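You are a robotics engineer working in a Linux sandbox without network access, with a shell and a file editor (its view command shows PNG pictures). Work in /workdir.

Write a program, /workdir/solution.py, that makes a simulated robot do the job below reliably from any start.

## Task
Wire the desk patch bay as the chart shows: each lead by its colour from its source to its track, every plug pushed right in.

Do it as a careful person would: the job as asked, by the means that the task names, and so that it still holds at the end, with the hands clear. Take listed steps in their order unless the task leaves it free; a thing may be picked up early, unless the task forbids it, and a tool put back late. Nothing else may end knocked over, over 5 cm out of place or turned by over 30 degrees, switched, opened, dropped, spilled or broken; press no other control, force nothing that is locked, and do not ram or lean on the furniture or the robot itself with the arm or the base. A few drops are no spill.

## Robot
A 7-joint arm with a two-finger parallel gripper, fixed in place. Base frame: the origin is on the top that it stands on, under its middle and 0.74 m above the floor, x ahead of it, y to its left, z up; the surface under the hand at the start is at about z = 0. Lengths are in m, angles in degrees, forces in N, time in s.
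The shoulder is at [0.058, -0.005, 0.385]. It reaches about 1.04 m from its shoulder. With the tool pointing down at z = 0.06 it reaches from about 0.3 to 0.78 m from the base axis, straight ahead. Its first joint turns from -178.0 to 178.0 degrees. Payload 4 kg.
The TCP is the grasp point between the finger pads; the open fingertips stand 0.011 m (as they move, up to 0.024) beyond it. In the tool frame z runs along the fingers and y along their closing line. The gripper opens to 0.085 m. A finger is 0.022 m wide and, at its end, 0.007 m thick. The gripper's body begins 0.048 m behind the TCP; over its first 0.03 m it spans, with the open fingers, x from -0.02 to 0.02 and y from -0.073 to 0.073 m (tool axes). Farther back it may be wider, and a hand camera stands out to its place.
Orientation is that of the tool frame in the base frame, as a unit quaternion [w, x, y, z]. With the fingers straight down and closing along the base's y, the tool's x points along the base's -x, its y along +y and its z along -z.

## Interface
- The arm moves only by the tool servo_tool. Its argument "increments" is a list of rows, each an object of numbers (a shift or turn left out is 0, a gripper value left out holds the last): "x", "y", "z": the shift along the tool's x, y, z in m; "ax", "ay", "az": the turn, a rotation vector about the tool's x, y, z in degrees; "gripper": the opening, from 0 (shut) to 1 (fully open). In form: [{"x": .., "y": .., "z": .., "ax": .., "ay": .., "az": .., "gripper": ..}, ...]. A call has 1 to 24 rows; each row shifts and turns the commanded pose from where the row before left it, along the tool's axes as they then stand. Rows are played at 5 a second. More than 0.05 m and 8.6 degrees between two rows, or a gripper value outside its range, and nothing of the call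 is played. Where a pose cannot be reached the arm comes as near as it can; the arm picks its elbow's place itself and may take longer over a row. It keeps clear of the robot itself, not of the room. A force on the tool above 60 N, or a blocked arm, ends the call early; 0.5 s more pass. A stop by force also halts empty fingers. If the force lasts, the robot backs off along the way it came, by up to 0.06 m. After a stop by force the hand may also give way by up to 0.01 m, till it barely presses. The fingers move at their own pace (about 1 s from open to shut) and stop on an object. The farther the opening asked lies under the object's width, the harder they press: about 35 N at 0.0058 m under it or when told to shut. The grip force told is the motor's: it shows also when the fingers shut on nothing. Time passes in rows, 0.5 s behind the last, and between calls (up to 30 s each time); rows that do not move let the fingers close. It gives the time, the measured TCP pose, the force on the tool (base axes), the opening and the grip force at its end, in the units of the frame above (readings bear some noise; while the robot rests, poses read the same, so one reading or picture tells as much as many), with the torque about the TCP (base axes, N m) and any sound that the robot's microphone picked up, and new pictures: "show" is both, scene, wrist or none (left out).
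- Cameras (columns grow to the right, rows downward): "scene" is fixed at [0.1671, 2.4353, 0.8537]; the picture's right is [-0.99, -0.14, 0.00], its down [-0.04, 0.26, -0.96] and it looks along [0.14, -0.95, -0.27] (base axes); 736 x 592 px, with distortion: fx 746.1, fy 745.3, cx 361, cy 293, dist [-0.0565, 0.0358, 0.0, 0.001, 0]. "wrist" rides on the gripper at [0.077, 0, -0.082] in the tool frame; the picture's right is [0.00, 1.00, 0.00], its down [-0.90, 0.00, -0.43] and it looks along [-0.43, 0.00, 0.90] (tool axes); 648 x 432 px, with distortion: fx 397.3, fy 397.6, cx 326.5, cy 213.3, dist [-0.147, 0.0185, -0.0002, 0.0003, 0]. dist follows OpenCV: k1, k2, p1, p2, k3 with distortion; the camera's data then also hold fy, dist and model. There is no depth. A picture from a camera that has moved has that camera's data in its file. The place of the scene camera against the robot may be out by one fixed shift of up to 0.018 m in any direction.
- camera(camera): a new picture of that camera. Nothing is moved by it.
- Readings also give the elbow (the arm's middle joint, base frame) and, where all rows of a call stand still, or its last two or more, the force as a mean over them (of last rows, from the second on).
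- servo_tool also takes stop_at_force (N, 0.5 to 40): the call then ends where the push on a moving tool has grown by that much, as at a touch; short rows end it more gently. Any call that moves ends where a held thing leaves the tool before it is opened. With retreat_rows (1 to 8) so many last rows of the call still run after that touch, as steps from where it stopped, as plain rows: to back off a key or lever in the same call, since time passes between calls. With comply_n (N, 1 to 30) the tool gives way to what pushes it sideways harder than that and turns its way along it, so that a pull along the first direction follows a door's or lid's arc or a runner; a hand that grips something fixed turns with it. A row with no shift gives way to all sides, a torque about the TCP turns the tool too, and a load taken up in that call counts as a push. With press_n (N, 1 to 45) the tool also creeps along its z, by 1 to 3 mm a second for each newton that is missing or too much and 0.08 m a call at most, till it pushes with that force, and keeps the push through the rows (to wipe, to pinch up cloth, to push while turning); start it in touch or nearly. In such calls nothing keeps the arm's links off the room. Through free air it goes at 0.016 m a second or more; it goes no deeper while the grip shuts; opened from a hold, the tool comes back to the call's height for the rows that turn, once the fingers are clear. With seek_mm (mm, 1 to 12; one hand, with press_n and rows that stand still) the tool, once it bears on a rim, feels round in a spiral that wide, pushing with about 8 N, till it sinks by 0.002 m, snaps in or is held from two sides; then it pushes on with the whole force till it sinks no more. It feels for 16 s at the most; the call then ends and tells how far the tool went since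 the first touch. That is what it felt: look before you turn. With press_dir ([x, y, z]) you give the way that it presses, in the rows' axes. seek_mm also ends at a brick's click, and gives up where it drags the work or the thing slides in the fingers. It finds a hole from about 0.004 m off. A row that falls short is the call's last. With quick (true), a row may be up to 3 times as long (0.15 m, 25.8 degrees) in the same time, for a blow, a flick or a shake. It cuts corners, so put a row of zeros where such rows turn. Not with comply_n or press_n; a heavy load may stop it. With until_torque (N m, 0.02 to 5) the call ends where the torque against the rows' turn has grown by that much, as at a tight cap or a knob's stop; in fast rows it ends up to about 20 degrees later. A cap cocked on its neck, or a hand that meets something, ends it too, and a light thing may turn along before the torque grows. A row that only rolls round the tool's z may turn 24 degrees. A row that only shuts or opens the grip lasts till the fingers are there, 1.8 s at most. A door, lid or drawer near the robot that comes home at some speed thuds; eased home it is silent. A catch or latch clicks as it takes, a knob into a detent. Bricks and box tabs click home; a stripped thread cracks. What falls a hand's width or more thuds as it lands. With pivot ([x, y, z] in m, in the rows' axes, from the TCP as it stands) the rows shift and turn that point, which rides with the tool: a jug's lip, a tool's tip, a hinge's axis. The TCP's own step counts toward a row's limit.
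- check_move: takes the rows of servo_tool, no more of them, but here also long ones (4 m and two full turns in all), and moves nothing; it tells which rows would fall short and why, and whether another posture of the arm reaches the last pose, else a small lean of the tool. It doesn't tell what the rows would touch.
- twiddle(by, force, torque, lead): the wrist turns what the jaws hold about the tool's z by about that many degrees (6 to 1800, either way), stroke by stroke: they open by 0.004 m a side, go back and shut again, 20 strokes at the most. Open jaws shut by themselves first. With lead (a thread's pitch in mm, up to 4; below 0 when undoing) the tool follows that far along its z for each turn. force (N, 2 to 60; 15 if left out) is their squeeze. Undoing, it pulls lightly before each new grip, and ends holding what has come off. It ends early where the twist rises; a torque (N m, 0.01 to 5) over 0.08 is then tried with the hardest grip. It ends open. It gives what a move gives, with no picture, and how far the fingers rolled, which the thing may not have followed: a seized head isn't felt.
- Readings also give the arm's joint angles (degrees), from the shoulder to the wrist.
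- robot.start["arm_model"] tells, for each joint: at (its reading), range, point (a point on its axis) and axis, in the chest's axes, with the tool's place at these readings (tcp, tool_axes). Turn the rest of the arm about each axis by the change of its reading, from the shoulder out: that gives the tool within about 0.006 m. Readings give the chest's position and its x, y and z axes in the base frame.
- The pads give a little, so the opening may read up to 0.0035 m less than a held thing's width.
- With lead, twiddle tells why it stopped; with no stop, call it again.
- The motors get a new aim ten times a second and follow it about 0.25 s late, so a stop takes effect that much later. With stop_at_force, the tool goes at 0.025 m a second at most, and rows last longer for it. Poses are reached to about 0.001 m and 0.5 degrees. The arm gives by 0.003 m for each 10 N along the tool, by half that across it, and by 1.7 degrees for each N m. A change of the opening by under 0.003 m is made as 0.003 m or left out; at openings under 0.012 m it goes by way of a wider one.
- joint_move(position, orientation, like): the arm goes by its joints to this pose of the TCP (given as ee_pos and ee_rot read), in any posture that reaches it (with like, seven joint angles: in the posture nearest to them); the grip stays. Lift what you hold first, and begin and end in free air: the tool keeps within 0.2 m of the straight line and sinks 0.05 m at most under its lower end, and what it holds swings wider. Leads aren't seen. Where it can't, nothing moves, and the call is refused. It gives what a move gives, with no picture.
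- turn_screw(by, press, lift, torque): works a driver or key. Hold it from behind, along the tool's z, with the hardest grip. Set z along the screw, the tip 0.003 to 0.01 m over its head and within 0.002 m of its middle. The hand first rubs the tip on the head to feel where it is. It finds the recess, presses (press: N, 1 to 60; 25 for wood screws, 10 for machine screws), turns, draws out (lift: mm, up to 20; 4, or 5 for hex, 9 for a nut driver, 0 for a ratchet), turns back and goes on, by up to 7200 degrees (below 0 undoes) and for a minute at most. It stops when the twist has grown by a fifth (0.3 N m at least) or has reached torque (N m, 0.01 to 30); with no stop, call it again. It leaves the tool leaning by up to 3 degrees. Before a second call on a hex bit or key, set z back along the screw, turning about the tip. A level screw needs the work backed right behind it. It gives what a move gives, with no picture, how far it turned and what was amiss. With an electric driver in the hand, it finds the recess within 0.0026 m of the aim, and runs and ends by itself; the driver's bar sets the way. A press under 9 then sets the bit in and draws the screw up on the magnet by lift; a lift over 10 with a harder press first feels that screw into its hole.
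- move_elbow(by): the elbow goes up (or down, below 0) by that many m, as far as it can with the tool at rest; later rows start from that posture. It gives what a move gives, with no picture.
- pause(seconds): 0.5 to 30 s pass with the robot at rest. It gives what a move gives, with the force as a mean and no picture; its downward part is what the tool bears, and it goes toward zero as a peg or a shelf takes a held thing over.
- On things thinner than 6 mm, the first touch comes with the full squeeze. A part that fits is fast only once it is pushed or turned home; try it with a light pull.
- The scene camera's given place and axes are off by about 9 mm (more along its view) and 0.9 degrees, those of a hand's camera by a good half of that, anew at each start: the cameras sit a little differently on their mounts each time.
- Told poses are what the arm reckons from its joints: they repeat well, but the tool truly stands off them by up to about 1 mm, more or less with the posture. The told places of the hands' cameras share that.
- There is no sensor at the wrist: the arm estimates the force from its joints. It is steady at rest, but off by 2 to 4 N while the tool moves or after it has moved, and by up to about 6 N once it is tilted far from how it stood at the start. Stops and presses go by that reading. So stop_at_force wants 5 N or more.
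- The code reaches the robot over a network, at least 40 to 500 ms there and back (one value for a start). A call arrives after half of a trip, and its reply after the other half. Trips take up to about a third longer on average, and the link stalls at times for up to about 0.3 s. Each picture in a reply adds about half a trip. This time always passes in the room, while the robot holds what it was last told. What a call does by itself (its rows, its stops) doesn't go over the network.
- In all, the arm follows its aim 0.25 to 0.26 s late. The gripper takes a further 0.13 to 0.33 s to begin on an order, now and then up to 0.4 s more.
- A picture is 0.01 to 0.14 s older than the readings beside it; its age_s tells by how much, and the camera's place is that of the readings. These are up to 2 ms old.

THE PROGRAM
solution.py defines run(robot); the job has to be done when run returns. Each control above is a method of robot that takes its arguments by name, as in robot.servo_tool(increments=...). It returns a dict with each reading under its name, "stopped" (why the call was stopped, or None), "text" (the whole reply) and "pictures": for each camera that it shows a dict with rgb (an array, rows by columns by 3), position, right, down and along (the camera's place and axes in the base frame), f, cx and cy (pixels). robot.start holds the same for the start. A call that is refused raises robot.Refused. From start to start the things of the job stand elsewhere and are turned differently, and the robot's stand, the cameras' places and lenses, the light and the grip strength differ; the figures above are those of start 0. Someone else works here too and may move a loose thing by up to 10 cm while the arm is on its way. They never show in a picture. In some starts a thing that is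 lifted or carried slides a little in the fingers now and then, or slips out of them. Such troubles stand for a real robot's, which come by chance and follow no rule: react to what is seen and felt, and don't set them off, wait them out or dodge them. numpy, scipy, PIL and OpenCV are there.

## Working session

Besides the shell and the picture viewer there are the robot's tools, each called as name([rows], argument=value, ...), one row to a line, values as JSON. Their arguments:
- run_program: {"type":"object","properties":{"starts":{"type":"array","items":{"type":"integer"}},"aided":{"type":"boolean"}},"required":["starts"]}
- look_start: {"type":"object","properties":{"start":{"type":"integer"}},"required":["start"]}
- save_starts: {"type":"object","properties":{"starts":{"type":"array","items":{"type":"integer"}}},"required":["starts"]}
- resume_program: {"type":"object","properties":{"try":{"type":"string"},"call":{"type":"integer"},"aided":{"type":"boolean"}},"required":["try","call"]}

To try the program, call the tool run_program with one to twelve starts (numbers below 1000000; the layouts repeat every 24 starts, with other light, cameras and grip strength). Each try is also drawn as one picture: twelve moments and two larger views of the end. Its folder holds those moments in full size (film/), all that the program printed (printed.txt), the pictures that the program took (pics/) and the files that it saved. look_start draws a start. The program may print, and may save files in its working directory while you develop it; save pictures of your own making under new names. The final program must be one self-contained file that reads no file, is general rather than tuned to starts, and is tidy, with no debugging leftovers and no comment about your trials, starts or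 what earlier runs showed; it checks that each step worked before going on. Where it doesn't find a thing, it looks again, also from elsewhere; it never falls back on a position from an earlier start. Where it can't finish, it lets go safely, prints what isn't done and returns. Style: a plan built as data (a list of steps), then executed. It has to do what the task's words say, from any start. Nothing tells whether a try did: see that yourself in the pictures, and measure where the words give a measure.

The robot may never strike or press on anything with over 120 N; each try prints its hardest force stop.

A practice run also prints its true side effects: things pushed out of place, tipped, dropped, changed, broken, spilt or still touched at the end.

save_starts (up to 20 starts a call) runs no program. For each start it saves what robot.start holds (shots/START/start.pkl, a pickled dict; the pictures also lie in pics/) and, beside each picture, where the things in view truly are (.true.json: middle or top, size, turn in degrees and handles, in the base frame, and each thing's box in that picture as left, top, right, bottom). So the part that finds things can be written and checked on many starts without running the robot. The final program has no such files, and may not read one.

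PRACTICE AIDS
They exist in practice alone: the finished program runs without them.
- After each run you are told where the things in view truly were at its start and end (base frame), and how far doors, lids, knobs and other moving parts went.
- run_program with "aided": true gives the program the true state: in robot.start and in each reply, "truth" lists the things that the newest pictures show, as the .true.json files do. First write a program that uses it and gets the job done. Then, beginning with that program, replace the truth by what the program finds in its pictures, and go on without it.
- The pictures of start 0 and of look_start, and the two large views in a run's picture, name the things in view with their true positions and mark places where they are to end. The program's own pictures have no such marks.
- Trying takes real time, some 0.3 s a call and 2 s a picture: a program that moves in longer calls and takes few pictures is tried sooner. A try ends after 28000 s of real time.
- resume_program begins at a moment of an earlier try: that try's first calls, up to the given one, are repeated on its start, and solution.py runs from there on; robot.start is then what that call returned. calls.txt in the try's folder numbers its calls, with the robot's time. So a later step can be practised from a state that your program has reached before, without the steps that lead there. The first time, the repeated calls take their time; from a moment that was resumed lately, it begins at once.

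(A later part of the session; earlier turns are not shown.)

```bash
cd /workdir && cat src/i_job.py
```

```text
# ---------------------------------------------------------------- the job

SHOULDER = TIP + BARREL - SHAFT
# The fingertips' lowest edge while the hand holds a plug upright, in the tool's frame.
CORNER = np.array([PAD_HALF, 0.0, PAD_END])


class Job:
    def __init__(self, robot):
        self.arm = Arm(robot)
        self.room = Room(self.arm)
        self.views = []
        self.bay = self.sight = self.planner = self.holding = None
        self.wiring, self.last_seen, self.proud = {}, {}, {}

    # ---- looking

    def look(self):
        self.views = self.views[-39:] + [self.arm.look()]
        return self.views[-1]

    def look_round(self, target, distance, elevations, count):
        """Pictures of target from several sides."""
        views = []
        for _ in range(count):
            views += filter(None, [self.look_at(target, (distance, distance * 1.2), elevations, views)])
        return views

    def map_table(self, colour):
        """Notes where the table is bare, but for this lead and for what hangs over it."""
        views = [view for view in self.views if view.camera.p[2] > 0.2][-16:]
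        self.planner.map_table(views, [colour, *self.room.cords])

    def survey_the_cables(self):
        room, views = self.room, self.look_round(self.bay.out((0.0, -0.04, 0.03)), 0.38, (45, 60, 80), 4)
        room.cords.clear()
        room.tethers.clear()
        for colour in self.wiring:
            if self.plugged(colour):
                (room.tethers if self.plugged(colour) == 1 else room.cords)[colour] = self.sight.cable(views, colour)
        self.planner.known.clear()
        self.planner.tried_rests.clear()

    def look_at(self, target, distances, elevations, unlike=()):
        """A picture of target from another side than those in unlike, or None."""
        mount = self.arm.lens.mount
        sides = [view.camera.p - target for view in unlike]
        poses = [pose for pose in self.room.viewpoints(target, distances, elevations)
                 if all(between((pose @ mount).p - target, side) > 25 for side in sides)]
        if len(sides) > 1:
            poses.sort(key=lambda pose: abs(between((pose @ mount).p - target, np.cross(*sides[-2:])) - 90) < 18)
        for pose in poses[:12:3]:
            if self.room.travel(pose):
                return self.look()
        return None

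    def find_the_bay(self):
        arm, foot = self.arm, flat(self.arm.joints.shoulder)
        arm.open_to(OPEN)
        first = bearing(arm.pose.p - foot) / 2
        for reach, swing in itertools.product((0.33, 0.5, 0.2), (0, 35, -35, 70, -70)):
            way = heading(first + swing)
            if self.room.travel(arm.aimed(foot + way * 0.4 + UP * 0.62, foot + way * reach, way)):
                self.bay = find_bay(self.look())
                if self.bay:
                    return
        raise Halted("the patch bay was not found")

    def read_the_chart(self):
        self.look_at(self.bay.p, (0.5,), (70, 85), self.views[-1:])
        self.bay = facing_front(calibrate(self.arm.lens, self.views, self.bay)[0], self.views)
        tried = []
        for flip in (0, 0, 0, 180, 180, 180):
            bay = Pose(self.bay.p, turn(UP, flip) @ self.bay.R)
            target, mount = bay.out((0.0, 0.3, 0.12)), self.arm.lens.mount
            poses = [pose for pose in self.room.viewpoints(target, (0.45, 0.55), (50, 65))
                     if between(flat(target - (pose @ mount).p), bay.R[:, 1]) < 50 and pose.p[2] > 0.35
                     and abs(pose.R[:, 1] @ bay.R[:, 0]) > 0.75
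                     and all(pose.angle_to(other) > 20 for other in tried)]
            if not any(self.room.travel(pose) for pose in poses[:4]):
                continue
            tried.append(self.arm.pose)
            found = find_chart(self.look(), bay)
            grey = table_grey(self.views, bay)
            self.wiring = found and read_chart(self.views[-1], found[1], grey)
            if self.wiring:
                self.bay = bay
                self.room.solids.update(chart_solids(found[0]))
                self.room.add_bay(bay)
                self.sight = Sight(bay, self.room, grey)
                return
        raise Halted("the chart could not be read")

    def measure_the_bay(self):
        """Takes close pictures with the hand turned and tilted, to fix the sockets and the camera."""
        arm, views = self.arm, []
        poses = self.room.viewpoints(self.bay.p, (0.26,), (50, 65, 85))
        while poses and len(views) < 6:
            apart = [min([pose.angle_to(view.tool) for view in views] + [70]) for pose in poses]
            pose = poses.pop(int(np.argmax(np.array(apart) - 0.15 * np.arange(len(poses)))))
            if self.room.travel(pose):
                views.append(self.look())
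        self.bay, count = calibrate(arm.lens, views, self.bay)
        if count < 24:
            raise Halted("too few sockets were seen")
        self.room.add_bay(self.bay)
        self.sight.bay = self.bay
        self.planner = Planner(self.room, self.sight)

    def look_over_table(self):
        places = ((-0.33, -0.1), (0.0, -0.2), (0.33, -0.05))
        views = [self.look_at(self.planner.spot(x, y), (0.55,), (55, 70, 85)) for x, y in places]
        return list(filter(None, views))

    def survey_the_table(self):
        views = self.look_over_table()
        for colour in self.wiring:
            plugs = self.sight.plugs(views, colour, self.is_loose)
            if plugs:
                self.last_seen[colour] = np.mean([plug.middle for plug in plugs], 0)

    def ends(self, colour):
        """A lead's two sockets, the one that is nearer to the robot first."""
        return tuple(sorted(zip((TRACK, SOURCE), self.wiring[colour]), key=self.planner.nearness, reverse=True))

    def order(self):
        """The leads from the far end of the bay on, so that the arm need not reach over any."""
        return sorted(self.wiring, key=lambda colour: self.planner.nearness(self.ends(colour)[0]))

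    def plugged(self, colour):
        return sum(socket in self.room.pegs for socket in self.ends(colour))

    def is_loose(self, place):
        """Whether a plug there would be a loose one on the table or the bay."""
        x, y, _ = self.bay.into(place)
        return abs(x) < 0.75 and -0.45 < y < 0.35 and all(
            np.linalg.norm(points[2] - place) > 0.018 for points in self.room.pegs.values())

    def find(self, colour):
        """The loose plugs of a colour that two close pictures agree on; searches if need be."""
        places = [self.last_seen[colour]] if colour in self.last_seen else []
        sweep = [self.bay.out((x, y, -BAY_HEIGHT)) for y in (-0.15, 0.1) for x in (0.0, -0.35, 0.35)]
        while places or sweep:
            if not places:
                view = self.look_at(sweep.pop(0), (0.5,), (55, 70, 85))
                places = [plug.middle for plug in self.sight.plugs([view], colour, self.is_loose)] if view else []
                continue
            place, views = places.pop(0), []
            for _ in range(4):
                views += filter(None, [self.look_at(place, (0.3, 0.36), (45, 60, 75, 88), views)])
                plugs = self.sight.plugs(views, colour, self.is_loose) if views else []
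                sure = [plug for plug in plugs if sum(self.sight.shows(view, colour, plug) for view in views) > 1]
                if plugs:
                    place = self.last_seen[colour] = np.mean([plug.at(-0.03) for plug in sure or plugs], 0)
                if len(sure) >= (1 if len(views) > 2 else 2 - self.plugged(colour)):
                    return sure, views
                if len(views) > 1 and not plugs:
                    break
        raise Halted(f"no loose {colour} plug was found")

    def trace(self, colour, plugs, views):
        """The cable from each plug on; adds pictures to the views until they show most of it."""
        middle = np.mean([plug.at(-0.08) for plug in plugs], 0)
        for last in (False, False, True):
            strands = [self.sight.strand(views, colour, plug) for plug in plugs]
            if last or np.mean([piece.score > 1.5 for strand in strands for piece in strand]) > 0.8:
                return strands
            views += filter(None, [self.look_at(middle, (0.38, 0.44), (55, 70, 85), views[-2:])])

    # ---- handling

    def take(self, colour, grip, views, then=()):
        """Closes in on a grip by eye and pinches there; None if the arm can't get there."""
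        arm = self.arm
        if not self.room.travel(grip.before, [grip.pose, *then]):
            return None
        self.planner.shunned.append(grip.pose)
        grip = self.checked(colour, grip, views)
        if grip is None:
            raise Halted(f"the {colour} lead is not where it was")
        arm.move([grip.pose + grip.side * 0.016], step=0.015)
        grip = self.checked(colour, grip, self.views[-1:]) or grip
        free = arm.force
        arm.move([grip.pose + grip.side * 0.012, grip.pose], step=0.006)
        arm.move([grip.pose])
        if arm.force[2] - free[2] > 12:
            raise Halted("the fingers came down on something")
        arm.open_to(0.0)
        if not -0.0015 < arm.gap - 2 * grip.radius < 0.002:
            raise Halted(f"the fingers shut to {arm.gap * 1000:.1f} mm")
        self.planner.shunned.pop()
        grip.held = grip.plug.moved(arm.pose.inverse())
        self.holding = colour, grip
        return grip

    def checked(self, colour, grip, views):
        """The grip as a new picture from close by corrects it; None if that doesn't show the lead."""
        view = self.look()
        if grip.reach:
            across = grip.plug.middle + np.outer(np.arange(-0.009, 0.0091, 0.001), grip.pose.R[:, 1])
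            if self.sight.read(view, colour, across)[:, 0].max() > 0.4:
                return grip
        else:
            for others in (views, []):
                plug = self.sight.settle([*others, view, view], colour, grip.plug)
                if self.sight.shows(view, colour, plug):
                    return grip.fitted(plug)
        return None

    def measure_held(self, doubt):
        """Looks how the plug lies between the pads."""
        colour, grip = self.holding
        view = self.look()
        if self.arm.gap < PLUG_RADIUS:
            raise Halted(f"the {colour} plug has slipped out")
        grip.held = in_hand(view, grip.held, doubt)
        return grip.held

    def let_go(self):
        """Opens the fingers and draws the hand back and up."""
        arm, self.holding = self.arm, None
        arm.open_to(RELEASE)
        arm.shift(-0.03 * arm.pose.R[:, 2], 0.015)
        arm.shift(UP * 0.06 - 0.04 * arm.pose.R[:, 2], 0.025)
        arm.open_to(OPEN)

    def pick_up(self, colour, views, choices):
        """Lifts a lead by the first of the (grip, path) choices that the arm can do."""
        routed = [(grip, self.room.onward(grip, path)) for grip, path in choices]
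        for grip, then in [choice for choice in routed if choice[1]] + [(g, [g.lifted]) for g, _ in routed[:2]]:
            if self.take(colour, grip, views, then):
                self.arm.move([self.holding[1].lifted], step=0.02)
                return True
        return False

    def fetch(self, colour, aside=False):
        """Takes a lead any way it can, and lays it where a plug can be gripped for its socket."""
        self.look_over_table()
        plugs, views = self.find(colour)
        strands = self.trace(colour, plugs, views)
        self.map_table(colour)
        grips = self.planner.any_grips(plugs, strands, views)
        for grip in grips[:2] + grips[2:20:5]:
            lanes = self.planner.lanes(grip, aside)
            if self.pick_up(colour, views, [(grip, lane) for lane in lanes[:4]]):
                return self.lay_down(colour, grip, lanes)
        raise Halted(f"the {colour} lead can't be reached")

    def lay_down(self, colour, grip, lanes):
        for lane in lanes[:8]:
            if self.room.travel(lane[0], lane[1:], DANGLE):
                self.arm.servo([{}] * 8)
                self.arm.move(lane[1:], step=0.015)
                self.last_seen[colour] = flat(lane[0 if grip.reach else -1].p)
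                return self.let_go()
        raise Halted(f"there is no way to a free place for the {colour} lead")

    def lay_back(self, colour, paths):
        """Lays the held plug of a lead whose other one is plugged in down at its rest."""
        for path in paths[:20]:
            if self.arm.can_follow(path):
                self.arm.move(path, step=0.02, angle=6)
                self.planner.tried_rests.append(path[-1].p)
                self.last_seen[colour] = flat(path[-1].p)
                return self.let_go()
        raise Halted(f"there is no way back to the {colour} plug's rest")

    def put_down(self):
        """Frees the hand after a step that did not work; a held lead is laid down first."""
        arm = self.arm
        if self.holding and self.arm.servo([{}])["finger_gap"] > CABLE_RADIUS:
            colour, grip = self.holding
            try:
                if self.plugged(colour):
                    return self.lay_back(colour, self.planner.returns(arm.pose, grip, self.ends(colour)))
                self.map_table(colour)
                return self.lay_down(colour, grip, self.planner.lanes(grip))
            except Halted:
                arm.shift(UP * min(0.07 - arm.pose.p[2], 0.0), 0.02, stop_at_force=8)
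        self.let_go()

    def make_room(self, colour):
        """Moves other leads off the place where this one's second plug is to wait."""
        ends, planner = self.ends(colour), self.planner
        view = self.look_at(planner.spot(-0.05, -0.2), (0.5,), (65, 85))
        others = [other for other in self.wiring if view and other != colour and not self.plugged(other)]
        choices = []
        for cost, degrees, _ in planner.first_choices(ends, planner.usual_entries(ends[0], 40)):
            patch = planner.patch(ends[0], degrees)
            litter = [other for other in others if self.sight.read(view, other, patch)[..., 0].mean() > 0.006]
            choices.append((cost + 2 * len(litter), litter))
        for other in min(choices)[1]:
            self.fetch(other, aside=True)

    def first_end(self, colour):
        """Puts one of a lead's plugs into the nearer socket, and lays the other one down in front."""
        ends, planner = self.ends(colour), self.planner
        for attempt in range(4):
            plugs, views = self.find(colour)
            strands = self.trace(colour, plugs, views)
            self.map_table(colour)
            fit = [plug for plug, strand in zip(plugs, strands)
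                   if planner.curls_well(strand, ends[0])] or plugs * (attempt > 2)
            plans = [(grip.cost + plan[0] + ((grip.angle - 38) / 12) ** 2, grip, plan[3])
                     for plug in fit for grip in planner.plug_grips(plug, views)[:6] if grip.cost < 5 + 3 * attempt
                     for plan in planner.to_first(ends, grip.angle)[:1]]
            plans.sort(key=lambda plan: plan[0])
            if not self.pick_up(colour, views, [plan[1:] for plan in plans[:4]]):
                self.fetch(colour)
                continue
            for _, rest, facing, path in planner.to_first(ends, None, self.measure_held(2.0)):
                if self.room.travel(path[0], [*path[1:], path[-1] + UP * -0.04], DANGLE):
                    self.arm.servo([{}] * 12)
                    self.measure_held(1.0)
                    self.last_seen[colour] = rest.middle
                    self.arm.move(path[1:], step=0.015, angle=6)
                    self.insert(ends[0], facing)
                    return self.survey_the_cables()
            raise Halted(f"there is no way to the {colour} lead's first socket")
        raise Halted(f"the {colour} plugs can't be gripped")

    def second_end(self, colour):
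        """Takes a lead's other plug over to its socket, by way of a better place if it lies awkwardly."""
        ends = self.ends(colour)
        for slack in (8, 14, 50):
            (plug, *_), views = self.find(colour)
            plans = self.planner.to_second(plug, views, ends)
            limit = min(self.planner.rest_costs(ends).values()) + slack
            if self.carry_over(colour, [plan for plan in plans if plan[0] < limit], views):
                return
            if not self.straighten(colour, plug, views):
                if self.carry_over(colour, plans, views):
                    return
                break
        raise Halted(f"the second {colour} plug can't be gripped")

    def carry_over(self, colour, plans, views):
        """Puts a lead's second plug in by the first of the plans that the arm can do."""
        for _, grip, facing, path in plans:
            if self.take(colour, grip, views, [*path, path[-1] + UP * -0.04]):
                self.arm.move(path[:1], step=0.015)
                change = upright(grip.held, facing, UP).inverse() @ upright(self.measure_held(2.0), facing, UP)
                self.arm.move([pose @ change for pose in path[1:]], step=0.02, angle=6)
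                self.insert(self.ends(colour)[1], facing)
                self.survey_the_cables()
                return True
        return False

    def straighten(self, colour, plug, views):
        """Takes a lead's second plug, or the cable near it, any way it can and lays it at a rest."""
        grips = self.planner.any_grips([plug], self.trace(colour, [plug], views), views, tethered=True)
        for grip in grips[:4] + grips[4:100:6]:
            paths = self.planner.returns(grip.pose, grip, self.ends(colour))
            paths = [path for path in paths[:4] + paths[4:16:3]
                     if self.arm.joints.manage([grip.before, grip.pose, *path])]
            if paths and self.take(colour, grip, views, paths[0]):
                self.lay_back(colour, paths)
                return True
        return False

    def press(self, force, **options):
        """Pushes straight down with a force."""
        down = (-UP @ self.arm.pose.R).tolist()
        self.arm.servo([{}] * 10, press_n=min(force, 45.0), press_dir=down, **options)

    def push(self, forces, free):
        """Pushes down harder and harder, giving way sideways in between, and eases off."""
        for force in forces:
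            self.arm.shift(flat(self.arm.force - free) / 3000)
            self.press(force + free[2])
        self.ease_off(free)

    def ease_off(self, free):
        for _ in range(5):
            load = self.arm.force - free
            if load[2] < 4:
                return
            self.arm.shift(load / 2500)

    def aim(self, socket, facing):
        """Brings the held plug's tip over a socket, by pictures of both; returns the socket's mouth."""
        arm = self.arm
        for _ in range(3):
            mouth, held, view = self.bay.out(SOCKETS[socket]), self.measure_held(0.7), self.views[-1]
            pixel = ring_centre(view, self.bay, SOCKETS[socket], 0.003)
            if pixel is not None:
                ray = unit(view.rays(pixel))
                mouth = view.camera.p + ray * ((mouth - view.camera.p) @ ray)
            hover = upright(held, facing, mouth + UP * HOVER)
            settled = np.linalg.norm(hover.p - arm.pose.p) < 0.003 and hover.angle_to(arm.pose) < 3
            arm.move([hover], step=0.006, angle=4)
            if settled:
                break
        return mouth

    def insert(self, socket, facing):
        arm, (colour, grip) = self.arm, self.holding
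        for _ in range(3):
            mouth = self.aim(socket, facing)
            entry = upright(grip.held, facing, mouth + UP * 0.003)
            arm.move([entry], step=0.006)
            arm.move([entry])
            free = arm.force
            arm.shift(UP * -0.012, 0.003, stop_at_force=6)
            if arm.pose.p[2] > entry.p[2] - 0.009:
                self.press(10, seek_mm=5)
            if arm.pose.p[2] < entry.p[2] - 0.009:
                break
            self.ease_off(free)
            arm.move([entry + UP * HOVER], step=0.006)
        else:
            raise Halted(f"the {colour} plug did not find its socket")
        self.push((14, 23), free)
        self.room.pegs[socket] = mouth + PEG
        self.planner.known.clear()
        self.holding = None
        self.proud[socket] = upright(grip.held, facing, mouth - UP * SHAFT)
        self.push_home(socket)

    def push_home(self, socket):
        """Looks at a standing plug and, while it is not home, pushes it down by its shoulder."""
        arm, mouth, R = self.arm, self.room.pegs[socket][0], self.proud[socket].R
        foot = Pose(mouth - R @ CORNER, R)
        arm.open_to(RELEASE)
        for count, force in enumerate((29, 33, 42, 44, None)):
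            proud = stands_proud(self.look(), mouth)
            if proud < 0.001:
                del self.proud[socket]
                return self.let_go()
            if force is None:
                raise Halted("the plug did not go home")
            if count and abs(proud - 2 * CABLE_RADIUS) < 0.0018:
                self.comb(foot)
            above = foot + UP * (SHOULDER + proud + 0.003)
            arm.move([arm.pose + UP * 0.005, above], step=0.01)
            arm.move([above])
            arm.open_to(0.0)
            self.push((0.6 * force, force), arm.force)
            arm.open_to(RELEASE)

    def comb(self, foot):
        """Scrapes the fingertips away from a plug's foot, to draw out a cable from under its collar."""
        arm, ahead = self.arm, unit(flat(foot.R[:, 2]))
        for way, gap in ((ahead, RELEASE), (-ahead, RELEASE), (ahead / 5, 0.04)):
            arm.open_to(0.017)
            arm.move([foot + (UP * 0.01 - way * 0.004)], step=0.01)
            arm.shift(UP * -0.0095, 0.003, stop_at_force=6)
            arm.shift(way * 0.024, 0.004, stop_at_force=18)
            arm.open_to(gap)
            arm.shift(UP * 0.012)
        arm.open_to(RELEASE)

    def mend(self, colour):
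        """Goes back to the plugs of a lead that stand proud, and pushes them home."""
        for socket in self.unseated(colour):
            pose = self.proud[socket] + UP * 0.005
            way_in = [pose + (UP * 0.06 - 0.07 * pose.R[:, 2]), pose + -0.03 * pose.R[:, 2], pose]
            if not any(self.room.travel(way_in[0] + UP * rise, way_in) for rise in (0.0, 0.06, 0.12)):
                raise Halted(f"there is no way to the {colour} plug")
            self.arm.open_to(RELEASE)
            self.arm.move(way_in, step=0.01)
            self.push_home(socket)

    def unseated(self, colour):
        return [socket for socket in self.ends(colour) if socket in self.proud]


# ---------------------------------------------------------------- the plan

# A step is tried while it is due, until its action returns without a complaint.
Step = namedtuple("Step", "title action due tries", defaults=(lambda: True, 2))


def preparation(job):
    return [Step("find the patch bay", job.find_the_bay),
            Step("read the chart", job.read_the_chart),
            Step("measure the sockets", job.measure_the_bay),
            Step("look over the leads", job.survey_the_table)]


def lead_steps(job, colour):
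    def has(count):
        return lambda: job.plugged(colour) == count

    mend = Step(f"push the {colour} plugs home", partial(job.mend, colour), partial(job.unseated, colour))
    return [Step(f"make room for the {colour} lead", partial(job.make_room, colour), has(0)),
            Step(f"put in the first {colour} plug", partial(job.first_end, colour), has(0), 5),
            mend,
            Step(f"put in the second {colour} plug", partial(job.second_end, colour), has(1), 6),
            mend]


def execute(job, plan):
    """Yields what is left undone of the steps of a plan, and why."""
    for step in plan:
        trouble = None
        for _ in range(step.tries):
            try:
                if step.due():
                    step.action()
                break
            except (Halted, job.arm.robot.Refused) as error:
                trouble = error
                job.put_down()
        else:
            if step.due():
                yield f"{step.title}: {trouble}"


def run(robot):
    job = Job(robot)
    undone = list(itertools.islice(execute(job, preparation(job)), 1))
    if not undone:
        plan = [step for colour in job.order() for step in lead_steps(job, colour)]
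        undone = list(execute(job, plan))
        if undone:
            undone = list(execute(job, plan))
    print(*(f"Not done: {text}" for text in undone), sep="\n")
```

```bash
cd /workdir && cat src/h_plan.py
```

```text
# ---------------------------------------------------------------- grips and carries

OPEN = 0.028
RELEASE = 0.024
HOVER = 0.012
# By the row of a lead's first socket: the sense in which its cable has to curl to end as an
# upright arch, and how far out and how askew the other plug then comes to lie.
CURL = {TRACK: 1, SOURCE: -1}
REST = {TRACK: (0.235, -18.0), SOURCE: (0.215, 25.0)}
LEAN = 45.0
PLUG_ANGLES = (30, 35, 40, 45, 50, 55)


def plug_bite(height):
    """How far the pads reach past a plug's axis: to the ground if that is near."""
    return max(height - 0.0006, 0.0057) if height < 0.014 else 0.008


class Grip:
    """A tool pose that pinches a plug or a piece of cable, and what it costs."""

    def __init__(self, plug, side, angle, bite, flip=False, reach=0.0):
        """The hand comes from `side`, at `angle` to the plug, and reaches `bite` past its axis.

        A piece of cable is given as a plug too, with how far along the cable it is as `reach`.
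        """
        sin, cos = np.sin(np.radians(angle)), np.cos(np.radians(angle))
        R = axes(plug.way * cos - side * sin, plug.way * sin + side * cos)
        corner = np.array([-PAD_HALF * np.sign(cos), 0.0, PAD_END])
        p = plug.at(-0.005 * np.sign(cos)) - side * bite - R @ corner
        self.pose = Pose(p, R * [-1, -1, 1] if flip else R)
        self.plug, self.side, self.angle, self.bite, self.flip = plug, side, angle, bite, flip
        self.held = plug.moved(self.pose.inverse())
        self.reach, self.radius = reach, CABLE_RADIUS if reach else PLUG_RADIUS
        self.cost, self.to_plugs = 0.0, None

    @property
    def before(self):
        return self.pose + (self.side * 0.04 - self.pose.R[:, 2] * 0.03)

    @property
    def lifted(self):
        return self.pose + UP * 0.06

    @property
    def drop_height(self):
        """How high the held thing's middle is let go, with all of it just over the table."""
        return max(self.radius, self.bite) + 0.003 + TIP * abs(self.plug.way[2])

    def fitted(self, plug):
        """The same grip for a corrected plug."""
        side = UP if plug.middle[2] < 0.014 else self.side
        side = unit(side - plug.way * (side @ plug.way))
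        bite = plug_bite(plug.middle[2]) if plug.middle[2] < 0.02 else self.bite
        return Grip(plug, side, self.angle, bite, self.flip)


def held_at(angle):
    """A plug in the tool's frame, as a grip at this angle takes it off the table."""
    return Grip(Plug(UP, heading(0.0)), UP, angle, plug_bite(PLUG_RADIUS)).held


def upright(held, facing, tip, lean=0.0, toward=None):
    """The tool's pose that holds a plug straight down, the fingers leaning toward `facing`.

    With lean, the plug's boot is tipped that way or `toward`, so that the cable hangs on that side.
    """
    R = (turn(np.cross(UP, facing if toward is None else toward), lean) @ axes(-UP, -facing)
         @ axes(held.way, np.array([1.0, 0.0, -1.0])).T)
    return Pose(tip - R @ held.at(TIP), R)


def wrapping(facing, way):
    """The cost of a cable that leaves the hand this way: behind the fingers it winds round them."""
    return (np.maximum(between(facing, way) - 60, 0) / 30) ** 2


class Planner:
    """Chooses grips and paths.

    Its directions are in degrees round the bay: 0 is the end where the robot stands, 90 the back.
    """

    CELL = 0.005
    REST_WAYS = {TRACK: (245, 235, 255, 265, 275), SOURCE: (278, 268, 288, 258)}

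    def __init__(self, room, sight):
        self.room, self.sight = room, sight
        self.joints, self.bay = room.arm.joints, sight.bay
        self.side = np.sign(self.bay.into(self.joints.shoulder)[0])
        self.known, self.shunned, self.tried_rests = {}, [], []
        self.taken = None

    def way(self, degrees):
        return (heading(degrees) * [self.side, 1, 1]) @ self.bay.R.T

    def spot(self, x, y):
        """The place on the table that is x toward the robot's end and y toward the back."""
        return flat(self.bay.p) + np.multiply.outer(x, self.way(0.0)) + np.multiply.outer(y, self.way(90.0))

    def mouth(self, socket):
        return self.bay.out(SOCKETS[socket])

    def nearness(self, socket):
        return self.side * socket[1], socket[0] == TRACK

    def curls_well(self, strand, socket):
        """Whether a plug's cable curls in the right sense for a first socket."""
        bearings = bearing(np.array([piece.way for piece in strand[6:] if piece.score > 0.5]).reshape(-1, 3))
        return CURL[socket[0]] * self.side * wrap(np.diff(bearings)).sum() < -60

    def map_table(self, views, but):
        ticks = np.arange(-0.75, 0.75, self.CELL)
        self.taken = ~self.sight.bare(views, level_grid(self.bay, ticks, ticks, 0.002 - BAY_HEIGHT), but)
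        self.known.clear()

    def clutter(self, points):
        """Whether anything but bare table is under these points."""
        cells = np.clip(np.rint((self.bay.into(points) + 0.75) / self.CELL), 0, len(self.taken) - 1)
        return self.taken[cells[..., 1].astype(int), cells[..., 0].astype(int)] | (
            PLATE.distance(flat(points) + UP * 0.08) < 0.03)

    def strip(self, start, way, length, width):
        """The share of a strip of the table that is not bare."""
        return self.clutter(level_grid(Pose(start, axes(UP, way)), np.arange(0.0, length, 0.007),
                                       np.arange(-width / 2, width / 2, 0.007))).mean()

    def crowding(self, p, R, gap, margin, but=None):
        """By pose: a cost for what is near the hand, and 100 or more for what is in its way."""
        room = self.room
        fingers, body = room.clearance(p, R, gap)
        pegs = room.distances(p, R, gap, [v for k, v in room.pegs.items() if k != but]).min(1) - PLUG_RADIUS
        return (100.0 * ((fingers < margin) | (body < 0.008) | (pegs < 0.003))
                + ramp(body, 0.03, 0.008) + ramp(pegs, 0.012, 0.003) + room.brush(p, R, gap))

    def priced(self, grips, gap, views):
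        """The grips that can be taken, the cheapest first."""
        if not grips:
            return []
        p, R = stacked([grip.pose for grip in grips])
        before = stacked([grip.before for grip in grips])[0]
        cost = np.maximum(self.joints.strain(p, R), self.joints.strain(before, R)) + [g.cost for g in grips]
        keep = np.argsort(cost)[:min(np.sum(cost < 100), 400)]
        if not len(keep):
            return []
        grips, p, R, before, cost = [grips[k] for k in keep], p[keep], R[keep], before[keep], cost[keep]
        cost += self.crowding(p, R, gap, 0.0003) + self.crowding(before, R, gap, 0.003) / 2
        ends = np.array(list(itertools.product((-PAD_HALF, 0.0, PAD_HALF), (-0.007, 0.0, 0.007), (-1, 1))))
        ends = np.column_stack([ends[:, 0], ends[:, 2] * (gap / 2 + 0.004 + ends[:, 1]), np.full(18, PAD_END)])
        ends = ends @ R.transpose(0, 2, 1) + p[:, None]
        cost += 100.0 * (ends[..., 2].min(1) < -0.0015)
        if views:
            low = ends[..., 2] < 0.012
            cost += 3 * np.sum(~self.sight.bare(views, flat(ends) + UP * 0.002) & low, 1) / (low.sum(1) + 0.1)
        tethers = self.room.distances(p, R, gap, self.room.tethers.values())
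        cost += np.sqrt(ramp(tethers, 0.004, -0.006).sum(1) + 1) - 1
        for pose in self.shunned:
            cost += 3.0 * ((np.linalg.norm(p - pose.p, axis=1) < 0.02) & (R[:, :, 2] @ pose.R[:, 2] > 0.9))
        for grip, value in zip(grips, cost):
            grip.cost = value
        return sorted((grip for grip in grips if grip.cost < 50), key=lambda grip: grip.cost)

    def around(self, plug, angles, flips, reach=0.0):
        """Yields grips from above on a plug, or on a piece of cable so far along it."""
        height = plug.middle[2] - self.sight.ground(plug.middle)
        bite = min(height + 0.001, 0.012) if reach else plug_bite(height)
        rolls = (0,) if height < 0.014 else range(-180, 180, 20)
        skews = range(-36, 37, 18) if reach and height < 0.014 else (0,)
        for roll, skew, angle, flip in itertools.product(rolls, skews, angles, flips):
            part = Plug(plug.middle, turn(UP, skew) @ plug.way)
            grip = Grip(part, turn(part.way, roll) @ axes(part.way, UP + 1e-3)[:, 0], angle, bite, flip, reach)
            grip.cost = (skew / 36) ** 2 + 0.7 * flip * (angle > 90)
            if grip.pose.R[2, 2] < -0.3:
                yield grip

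    def plug_grips(self, plug, views):
        return self.priced(list(self.around(plug, PLUG_ANGLES, (False,))), OPEN, views)

    def any_grips(self, plugs, strands, views, tethered=False):
        """Grips that are good enough to move a lead: on a plug from any side, or on the cable.

        A tethered lead is best taken near its loose plug, and a loose lead at its middle.
        """
        angles, flips = range(30, 151, 15), (False, True)
        on_plugs = [grip for plug in plugs for grip in self.around(plug, angles, flips)]
        on_cable, count = [], 15 if tethered else 17
        for piece, reach in itertools.chain(*(zip(strand[2:count:2], ALONG_CABLE[2::2]) for strand in strands)):
            for grip in self.around(piece, angles, flips, reach) if piece.score > 1.5 else ():
                grip.cost += 1.5 + abs(grip.angle - 90) / 35 + 15 * abs(reach - (0.05 if tethered else 0.18))
                grip.to_plugs = flat(np.mean([plug.middle for plug in plugs], 0) - piece.middle)
                on_cable.append(grip)
        grips = self.priced(on_plugs, OPEN, views) + self.priced(on_cable, OPEN, views)
        return sorted(grips, key=lambda grip: grip.cost)

    def entries(self, socket, held):
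        """By direction that the fingers face: the cost of holding a plug over a socket."""
        facings = np.arange(0, 360, 5)
        p, R = stacked([upright(held, facing, self.mouth(socket)) for facing in self.way(facings)])
        cost = np.maximum(self.joints.strain(p - UP * SHAFT, R), self.joints.strain(p + UP * 0.06, R))
        cost += self.crowding(p - UP * SHAFT, R, RELEASE, 0.001, socket)
        cost += np.mean([self.crowding(p + UP * rise, R, RELEASE, 0.001, socket) for rise in (0.0, 0.04)], 0)
        return dict(zip(facings.tolist(), cost))

    def recalled(self, work, *details):
        """The result of some work, kept until the room changes."""
        if (work, details) not in self.known:
            self.known[work, details] = work(*details)
        return self.known[work, details]

    def usual_entries(self, socket, angle):
        return self.entries(socket, held_at(angle))

    def carry_cost(self, held, path):
        """The cost of what is near the hand and its plug on a path, and of the arm's strain."""
        p, R = stacked(along_path(path, 0.03, 15))
        plug = held.at(np.linspace(0.0, TIP, 4)) @ R.transpose(0, 2, 1) + p[:, None]
        near = cKDTree(np.concatenate([[UP * 9.0], *self.room.cords.values()])).query(plug)[0].min(1)
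        return (self.crowding(p, R, 2 * PLUG_RADIUS, 0.003).max() + self.joints.strain(p, R).max()
                + ramp(near, 0.02, 0.005).sum() / 2)

    # ---- a lead's first plug

    def rest(self, socket, degrees, reach=0.0):
        """A lead's second plug as it waits on the table, in this direction from the first.

        With reach, it is the piece of its cable that is so far along.
        """
        out, skew = REST[socket[0]]
        rise = 0.45 * max(reach - 0.03, 0.0)
        return Plug(flat(self.mouth(socket)) + self.way(degrees) * (out - 0.65 * reach) + UP * (PLUG_RADIUS + rise),
                    self.way(degrees + skew * (1 - 4 * reach)) - UP * min(10 * rise, 0.3))

    def patch(self, socket, degrees):
        """Points on the table that should be bare for a plug to wait there."""
        rest = self.rest(socket, degrees)
        return level_grid(Pose(flat(rest.middle), axes(UP, rest.way)), np.arange(-0.05, 0.07, 0.004),
                          np.arange(-0.044, 0.045, 0.004), CABLE_RADIUS)

    def second_cost(self, ends, degrees):
        plans = self.to_second(self.rest(ends[0], degrees), (), ends, 1)
        return min([plan[0] for plan in plans] + [35.0])

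    def rest_costs(self, ends):
        """By direction of a rest: the cost of going on from there, where the plug may lie a little off."""
        ways = self.REST_WAYS[ends[0][0]]
        return {degrees: ((degrees - ways[0]) / 25) ** 2 + np.dot(
            [self.recalled(self.second_cost, ends, degrees + off) for off in (-10, 0, 10)], (0.25, 0.5, 0.25))
            for degrees in ways}

    def first_choices(self, ends, entries):
        """(cost, direction of the rest, direction that the fingers face) for a lead's first plug."""
        rests, ahead = self.rest_costs(ends), 17.5 - 7.5 * CURL[ends[0][0]]
        return [min(((later - min(rests.values())) / 2 + cost + (wrap(facing + ahead - degrees) / 35) ** 2,
                     degrees, facing) for facing, cost in entries.items()) for degrees, later in rests.items()]

    def laying(self, held, socket, degrees, facing):
        """(cost, path) that draw the dangling plug along the table to its rest, and end over the socket."""
        mouth, curl = self.mouth(socket), CURL[socket[0]]
        degrees += 4.0 + 18.0 * curl
        for start, rise in itertools.product((0, 1, 2), (0.0, 0.035)):
            first = degrees + curl * (90 + 10 * curl - 25 * start)
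            toward = degrees + curl * (135 + 10 * curl - 8 * start)
            out = self.way(degrees) * (0.3 - 0.01 * curl) - self.way(toward - 73 * curl) * 0.083
            # Each stop: the shares of the way in and of the hand's turn, the height and the lean.
            stops = ((-0.25, 0.0, 0.32, LEAN), (-0.25, 0.0, 0.27, LEAN), (0.0, 0.0, 0.09, LEAN),
                     (0.45, 0.4, 0.075 + rise, 40), (0.9, 1.0, 0.06 + rise, 24))
            path = [upright(held, self.way(first + (facing - first) * turned), flat(mouth) + out * (1 - part) + UP * z,
                            lean, self.way(toward + (facing - toward) * turned)) for part, turned, z, lean in stops]
            yield (0.4 * start + 20 * rise,
                   self.room.eased(path[:3]) + path[3:] + [upright(held, self.way(facing), mouth + UP * HOVER)])

    def to_first(self, ends, angle, held=None):
        """(cost, rest, facing, path) for a lead's first plug, the cheapest first."""
        socket, plans = ends[0], []
        entries = self.entries(socket, held) if held else self.recalled(self.usual_entries, socket, angle)
        held = held or held_at(angle)
        for cost, degrees, facing in self.first_choices(ends, entries):
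            cost += 30 * self.clutter(self.patch(socket, degrees)).mean()
            for extra, path in self.laying(held, socket, degrees, facing):
                plans.append((cost + extra + self.carry_cost(held, path[:-1]), self.rest(socket, degrees),
                              self.way(facing), path))
        plans.sort(key=lambda plan: plan[0])
        return list(itertools.islice((plan for plan in plans if plan[0] < 50 and self.joints.manage(plan[3])), 3))

    # ---- a lead's second plug

    def descent(self, held, mouth, facing, top, aside, lean):
        """From the carrying height down beside a socket, and in from the side as the plug comes upright."""
        beside = mouth - facing * aside
        return [*self.room.eased([upright(held, facing, flat(beside) + UP * top, lean),
                                  upright(held, facing, flat(beside) + UP * min(top - 0.02, 0.12), lean / 3)]),
                upright(held, facing, beside + UP * (HOVER + 0.008), aside * 200),
                upright(held, facing, mouth + UP * HOVER)]

    def orbits(self, start, goal, anchor, height, tilted, reach=0.0):
        """(cost, path) that take a tethered plug round its anchor toward goal, the hand upright or tilted.

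        The cost is that of the twist that this puts into the cable.
        """
        anchor = flat(self.mouth(anchor))
        first, last = flat(start.p) - anchor, flat(goal.p) - anchor
        yaw = bearing(start.R[:, 1]) + 90
        turned = wrap(bearing(goal.R[:, 1]) + 90 - bearing(last) - yaw + bearing(first))
        height = min(height, 0.32 - reach)
        widest = min(np.interp(height, (0.14, 0.26), (0.2, 0.12)), np.sqrt((0.28 - reach) ** 2 - (height - 0.09) ** 2))
        radii = (min(np.linalg.norm(first), widest), widest * 0.8, min(np.linalg.norm(last), widest))
        swing = wrap(bearing(last) - bearing(first))
        for swing in [swing] + [swing - 360 * np.sign(swing)] * bool(abs(swing) > 120):
            path = []
            for t in np.arange(6) / 6:
                place = anchor + heading(bearing(first) + swing * t) * np.interp(t, (0, 0.4, 1), radii)
                down = unit(start.R[:, 2] * (1 - t) + goal.R[:, 2] * t) if tilted else -UP
                path.append(Pose(place + UP * max(height - 0.04 * (t == 0), start.p[2]),
                                 turn(np.cross(down, UP), between(down, -UP))
                                 @ axes(-UP, heading(yaw + (swing + turned) * t))))
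            yield (((turned - swing) / 120) ** 2 + 0.5 * tilted,
                   [start + (UP * 0.04 - unit(first) * 0.01), *self.room.eased(path)])

    def crossings(self, grip, ends, facing):
        """Yields (cost, path) that take a tethered plug over the cables to its socket, the best first."""
        for tilted in (False, True):
            options = []
            for top, aside in itertools.product((0.1, 0.135, 0.17, 0.205), (0.04, 0.01)):
                lean = max(grip.angle - 35, 10) if tilted else LEAN
                descent = self.descent(grip.held, self.mouth(ends[1]), facing, top, aside, lean)
                for cost, path in self.orbits(grip.pose, descent[0], ends[0], top + 0.045, tilted):
                    cost += self.carry_cost(grip.held, path + descent[:3]) + 8 * top - 20 * aside
                    options.append((cost, path + descent))
            yield from (option for option in sorted(options, key=lambda option: option[0])[:3] if option[0] < 50)

    def to_second(self, plug, views, ends, count=5):
        """(cost, grip, facing, path) for a lead's second plug, the cheapest first."""
        first, second = ends
        home = self.mouth(first) - self.mouth(second)
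        inward = self.way(90.0 if second[0] == TRACK else 270.0)
        pairs = []
        for grip in self.plug_grips(plug, views):
            entries = [(cost + wrapping(self.way(degrees), home) + between(self.way(degrees), inward) / 45, degrees)
                       for degrees, cost in self.recalled(self.usual_entries, second, grip.angle).items()]
            grip.cost += wrapping(np.cross(UP, grip.pose.R[:, 1]), flat(plug.middle - self.mouth(first)))
            pairs += [(grip.cost + cost + abs(grip.angle - 40) / 30, grip, self.way(degrees))
                      for cost, degrees in sorted(entries)[:7:3] if cost < 30]
        plans = []
        for cost, grip, facing in sorted(pairs, key=lambda pair: pair[0])[:4 + 4 * count]:
            for extra, path in self.crossings(grip, ends, facing):
                if self.joints.manage([grip.before, grip.pose, *path]):
                    plans.append((cost + extra, grip, facing, path))
                    break
            if len(plans) == count:
                break
        return sorted(plans, key=lambda plan: plan[0])

    def returns(self, start, grip, ends):
        """Paths that lay a tethered plug at a rest, the cheapest first."""
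        anchor, options, rests = ends[0], [], self.rest_costs(ends)
        for degrees, there in rests.items():
            rest = self.rest(anchor, degrees, grip.reach)
            laid = Grip(rest, axes(rest.way, UP)[:, 0], grip.angle, 0.0, grip.flip).pose + UP * 0.002
            above = laid + (UP * 0.05 - flat(rest.way) * 0.02)
            there += 5 * sum(np.linalg.norm(laid.p - place) < 0.03 for place in self.tried_rests) - min(rests.values())
            for height, tilted in itertools.product((0.12, 0.17, 0.23), (False, True)):
                for cost, path in self.orbits(start, laid, anchor, height, tilted, grip.reach):
                    path += [above, laid]
                    options.append((there + cost / 3 + self.carry_cost(grip.held, path) + 4 * height, path))
        return [path for cost, path in sorted(options, key=lambda option: option[0]) if cost < 70]

    # ---- a whole lead

    def lanes(self, grip, aside=False):
        """Paths that set a gripped lead down as it lay, where a plug is then easily taken.

        With aside, it has to be off the part of the table where second plugs wait.
        """
        ahead, span = (grip.to_plugs, np.linalg.norm(grip.to_plugs)) if grip.reach else (grip.plug.way, 0.0)
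        ends = self.spot(*np.meshgrid(np.arange(-0.48, 0.49, 0.04), np.arange(-0.32, 0.17, 0.03))).reshape(-1, 3)
        ends = ends[~self.clutter(ends[:, None] + 0.05 * heading(np.arange(0.0, 360.0, 30.0))).any(1)]
        front = Box((-0.21, -0.33, -0.1), (0.16, -0.1, 0.1), Pose(self.spot(0, 0), self.bay.R * [self.side, 1, 1]))
        lanes = []
        for way in self.way(np.arange(0.0, 360.0, 15.0)):
            spin = turn(UP, bearing(way) - bearing(ahead))
            laid = Pose(spin @ (grip.pose.p - grip.plug.middle) + UP * grip.drop_height - way * span,
                        spin @ grip.pose.R)
            down = [laid + (way * max(span, 0.13) + UP * z) for z in (0.35, 0.3 - span / 2)] + [laid]
            later = [Grip(Plug(UP * PLUG_RADIUS, turn(UP, skew) @ way), UP, 40, 0.0057) for skew in (-20, 20)]
            poses = down + [grip.pose for grip in later] + [grip.before for grip in later]
            strain = np.max([self.joints.strain(ends + q.p, np.tile(q.R, (len(ends), 1, 1))) for q in poses], 0)
            for end, cost in zip(ends[strain < 4], strain[strain < 4]):
                cost += 30 * self.strip(end + way * 0.07, -way, 0.27, 0.13) + between(way, self.way(210.0)) / 60
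                cost += np.linalg.norm(end - self.spot(-0.1, -0.23)) / 0.2
                cost += aside * 60 * ramp(front.distance(end - np.outer((-0.05, 0.06, 0.17), way)), 0.04, -0.06).mean()
                lanes.append((cost, [pose + end for pose in poses]))
        lanes = [(cost + self.crowding(*stacked(poses), OPEN, 0.0003).max(), poses[:3])
                 for cost, poses in sorted(lanes, key=lambda lane: lane[0])[:150]]
        return [path for cost, path in sorted(lanes, key=lambda lane: lane[0]) if cost < 50]
```

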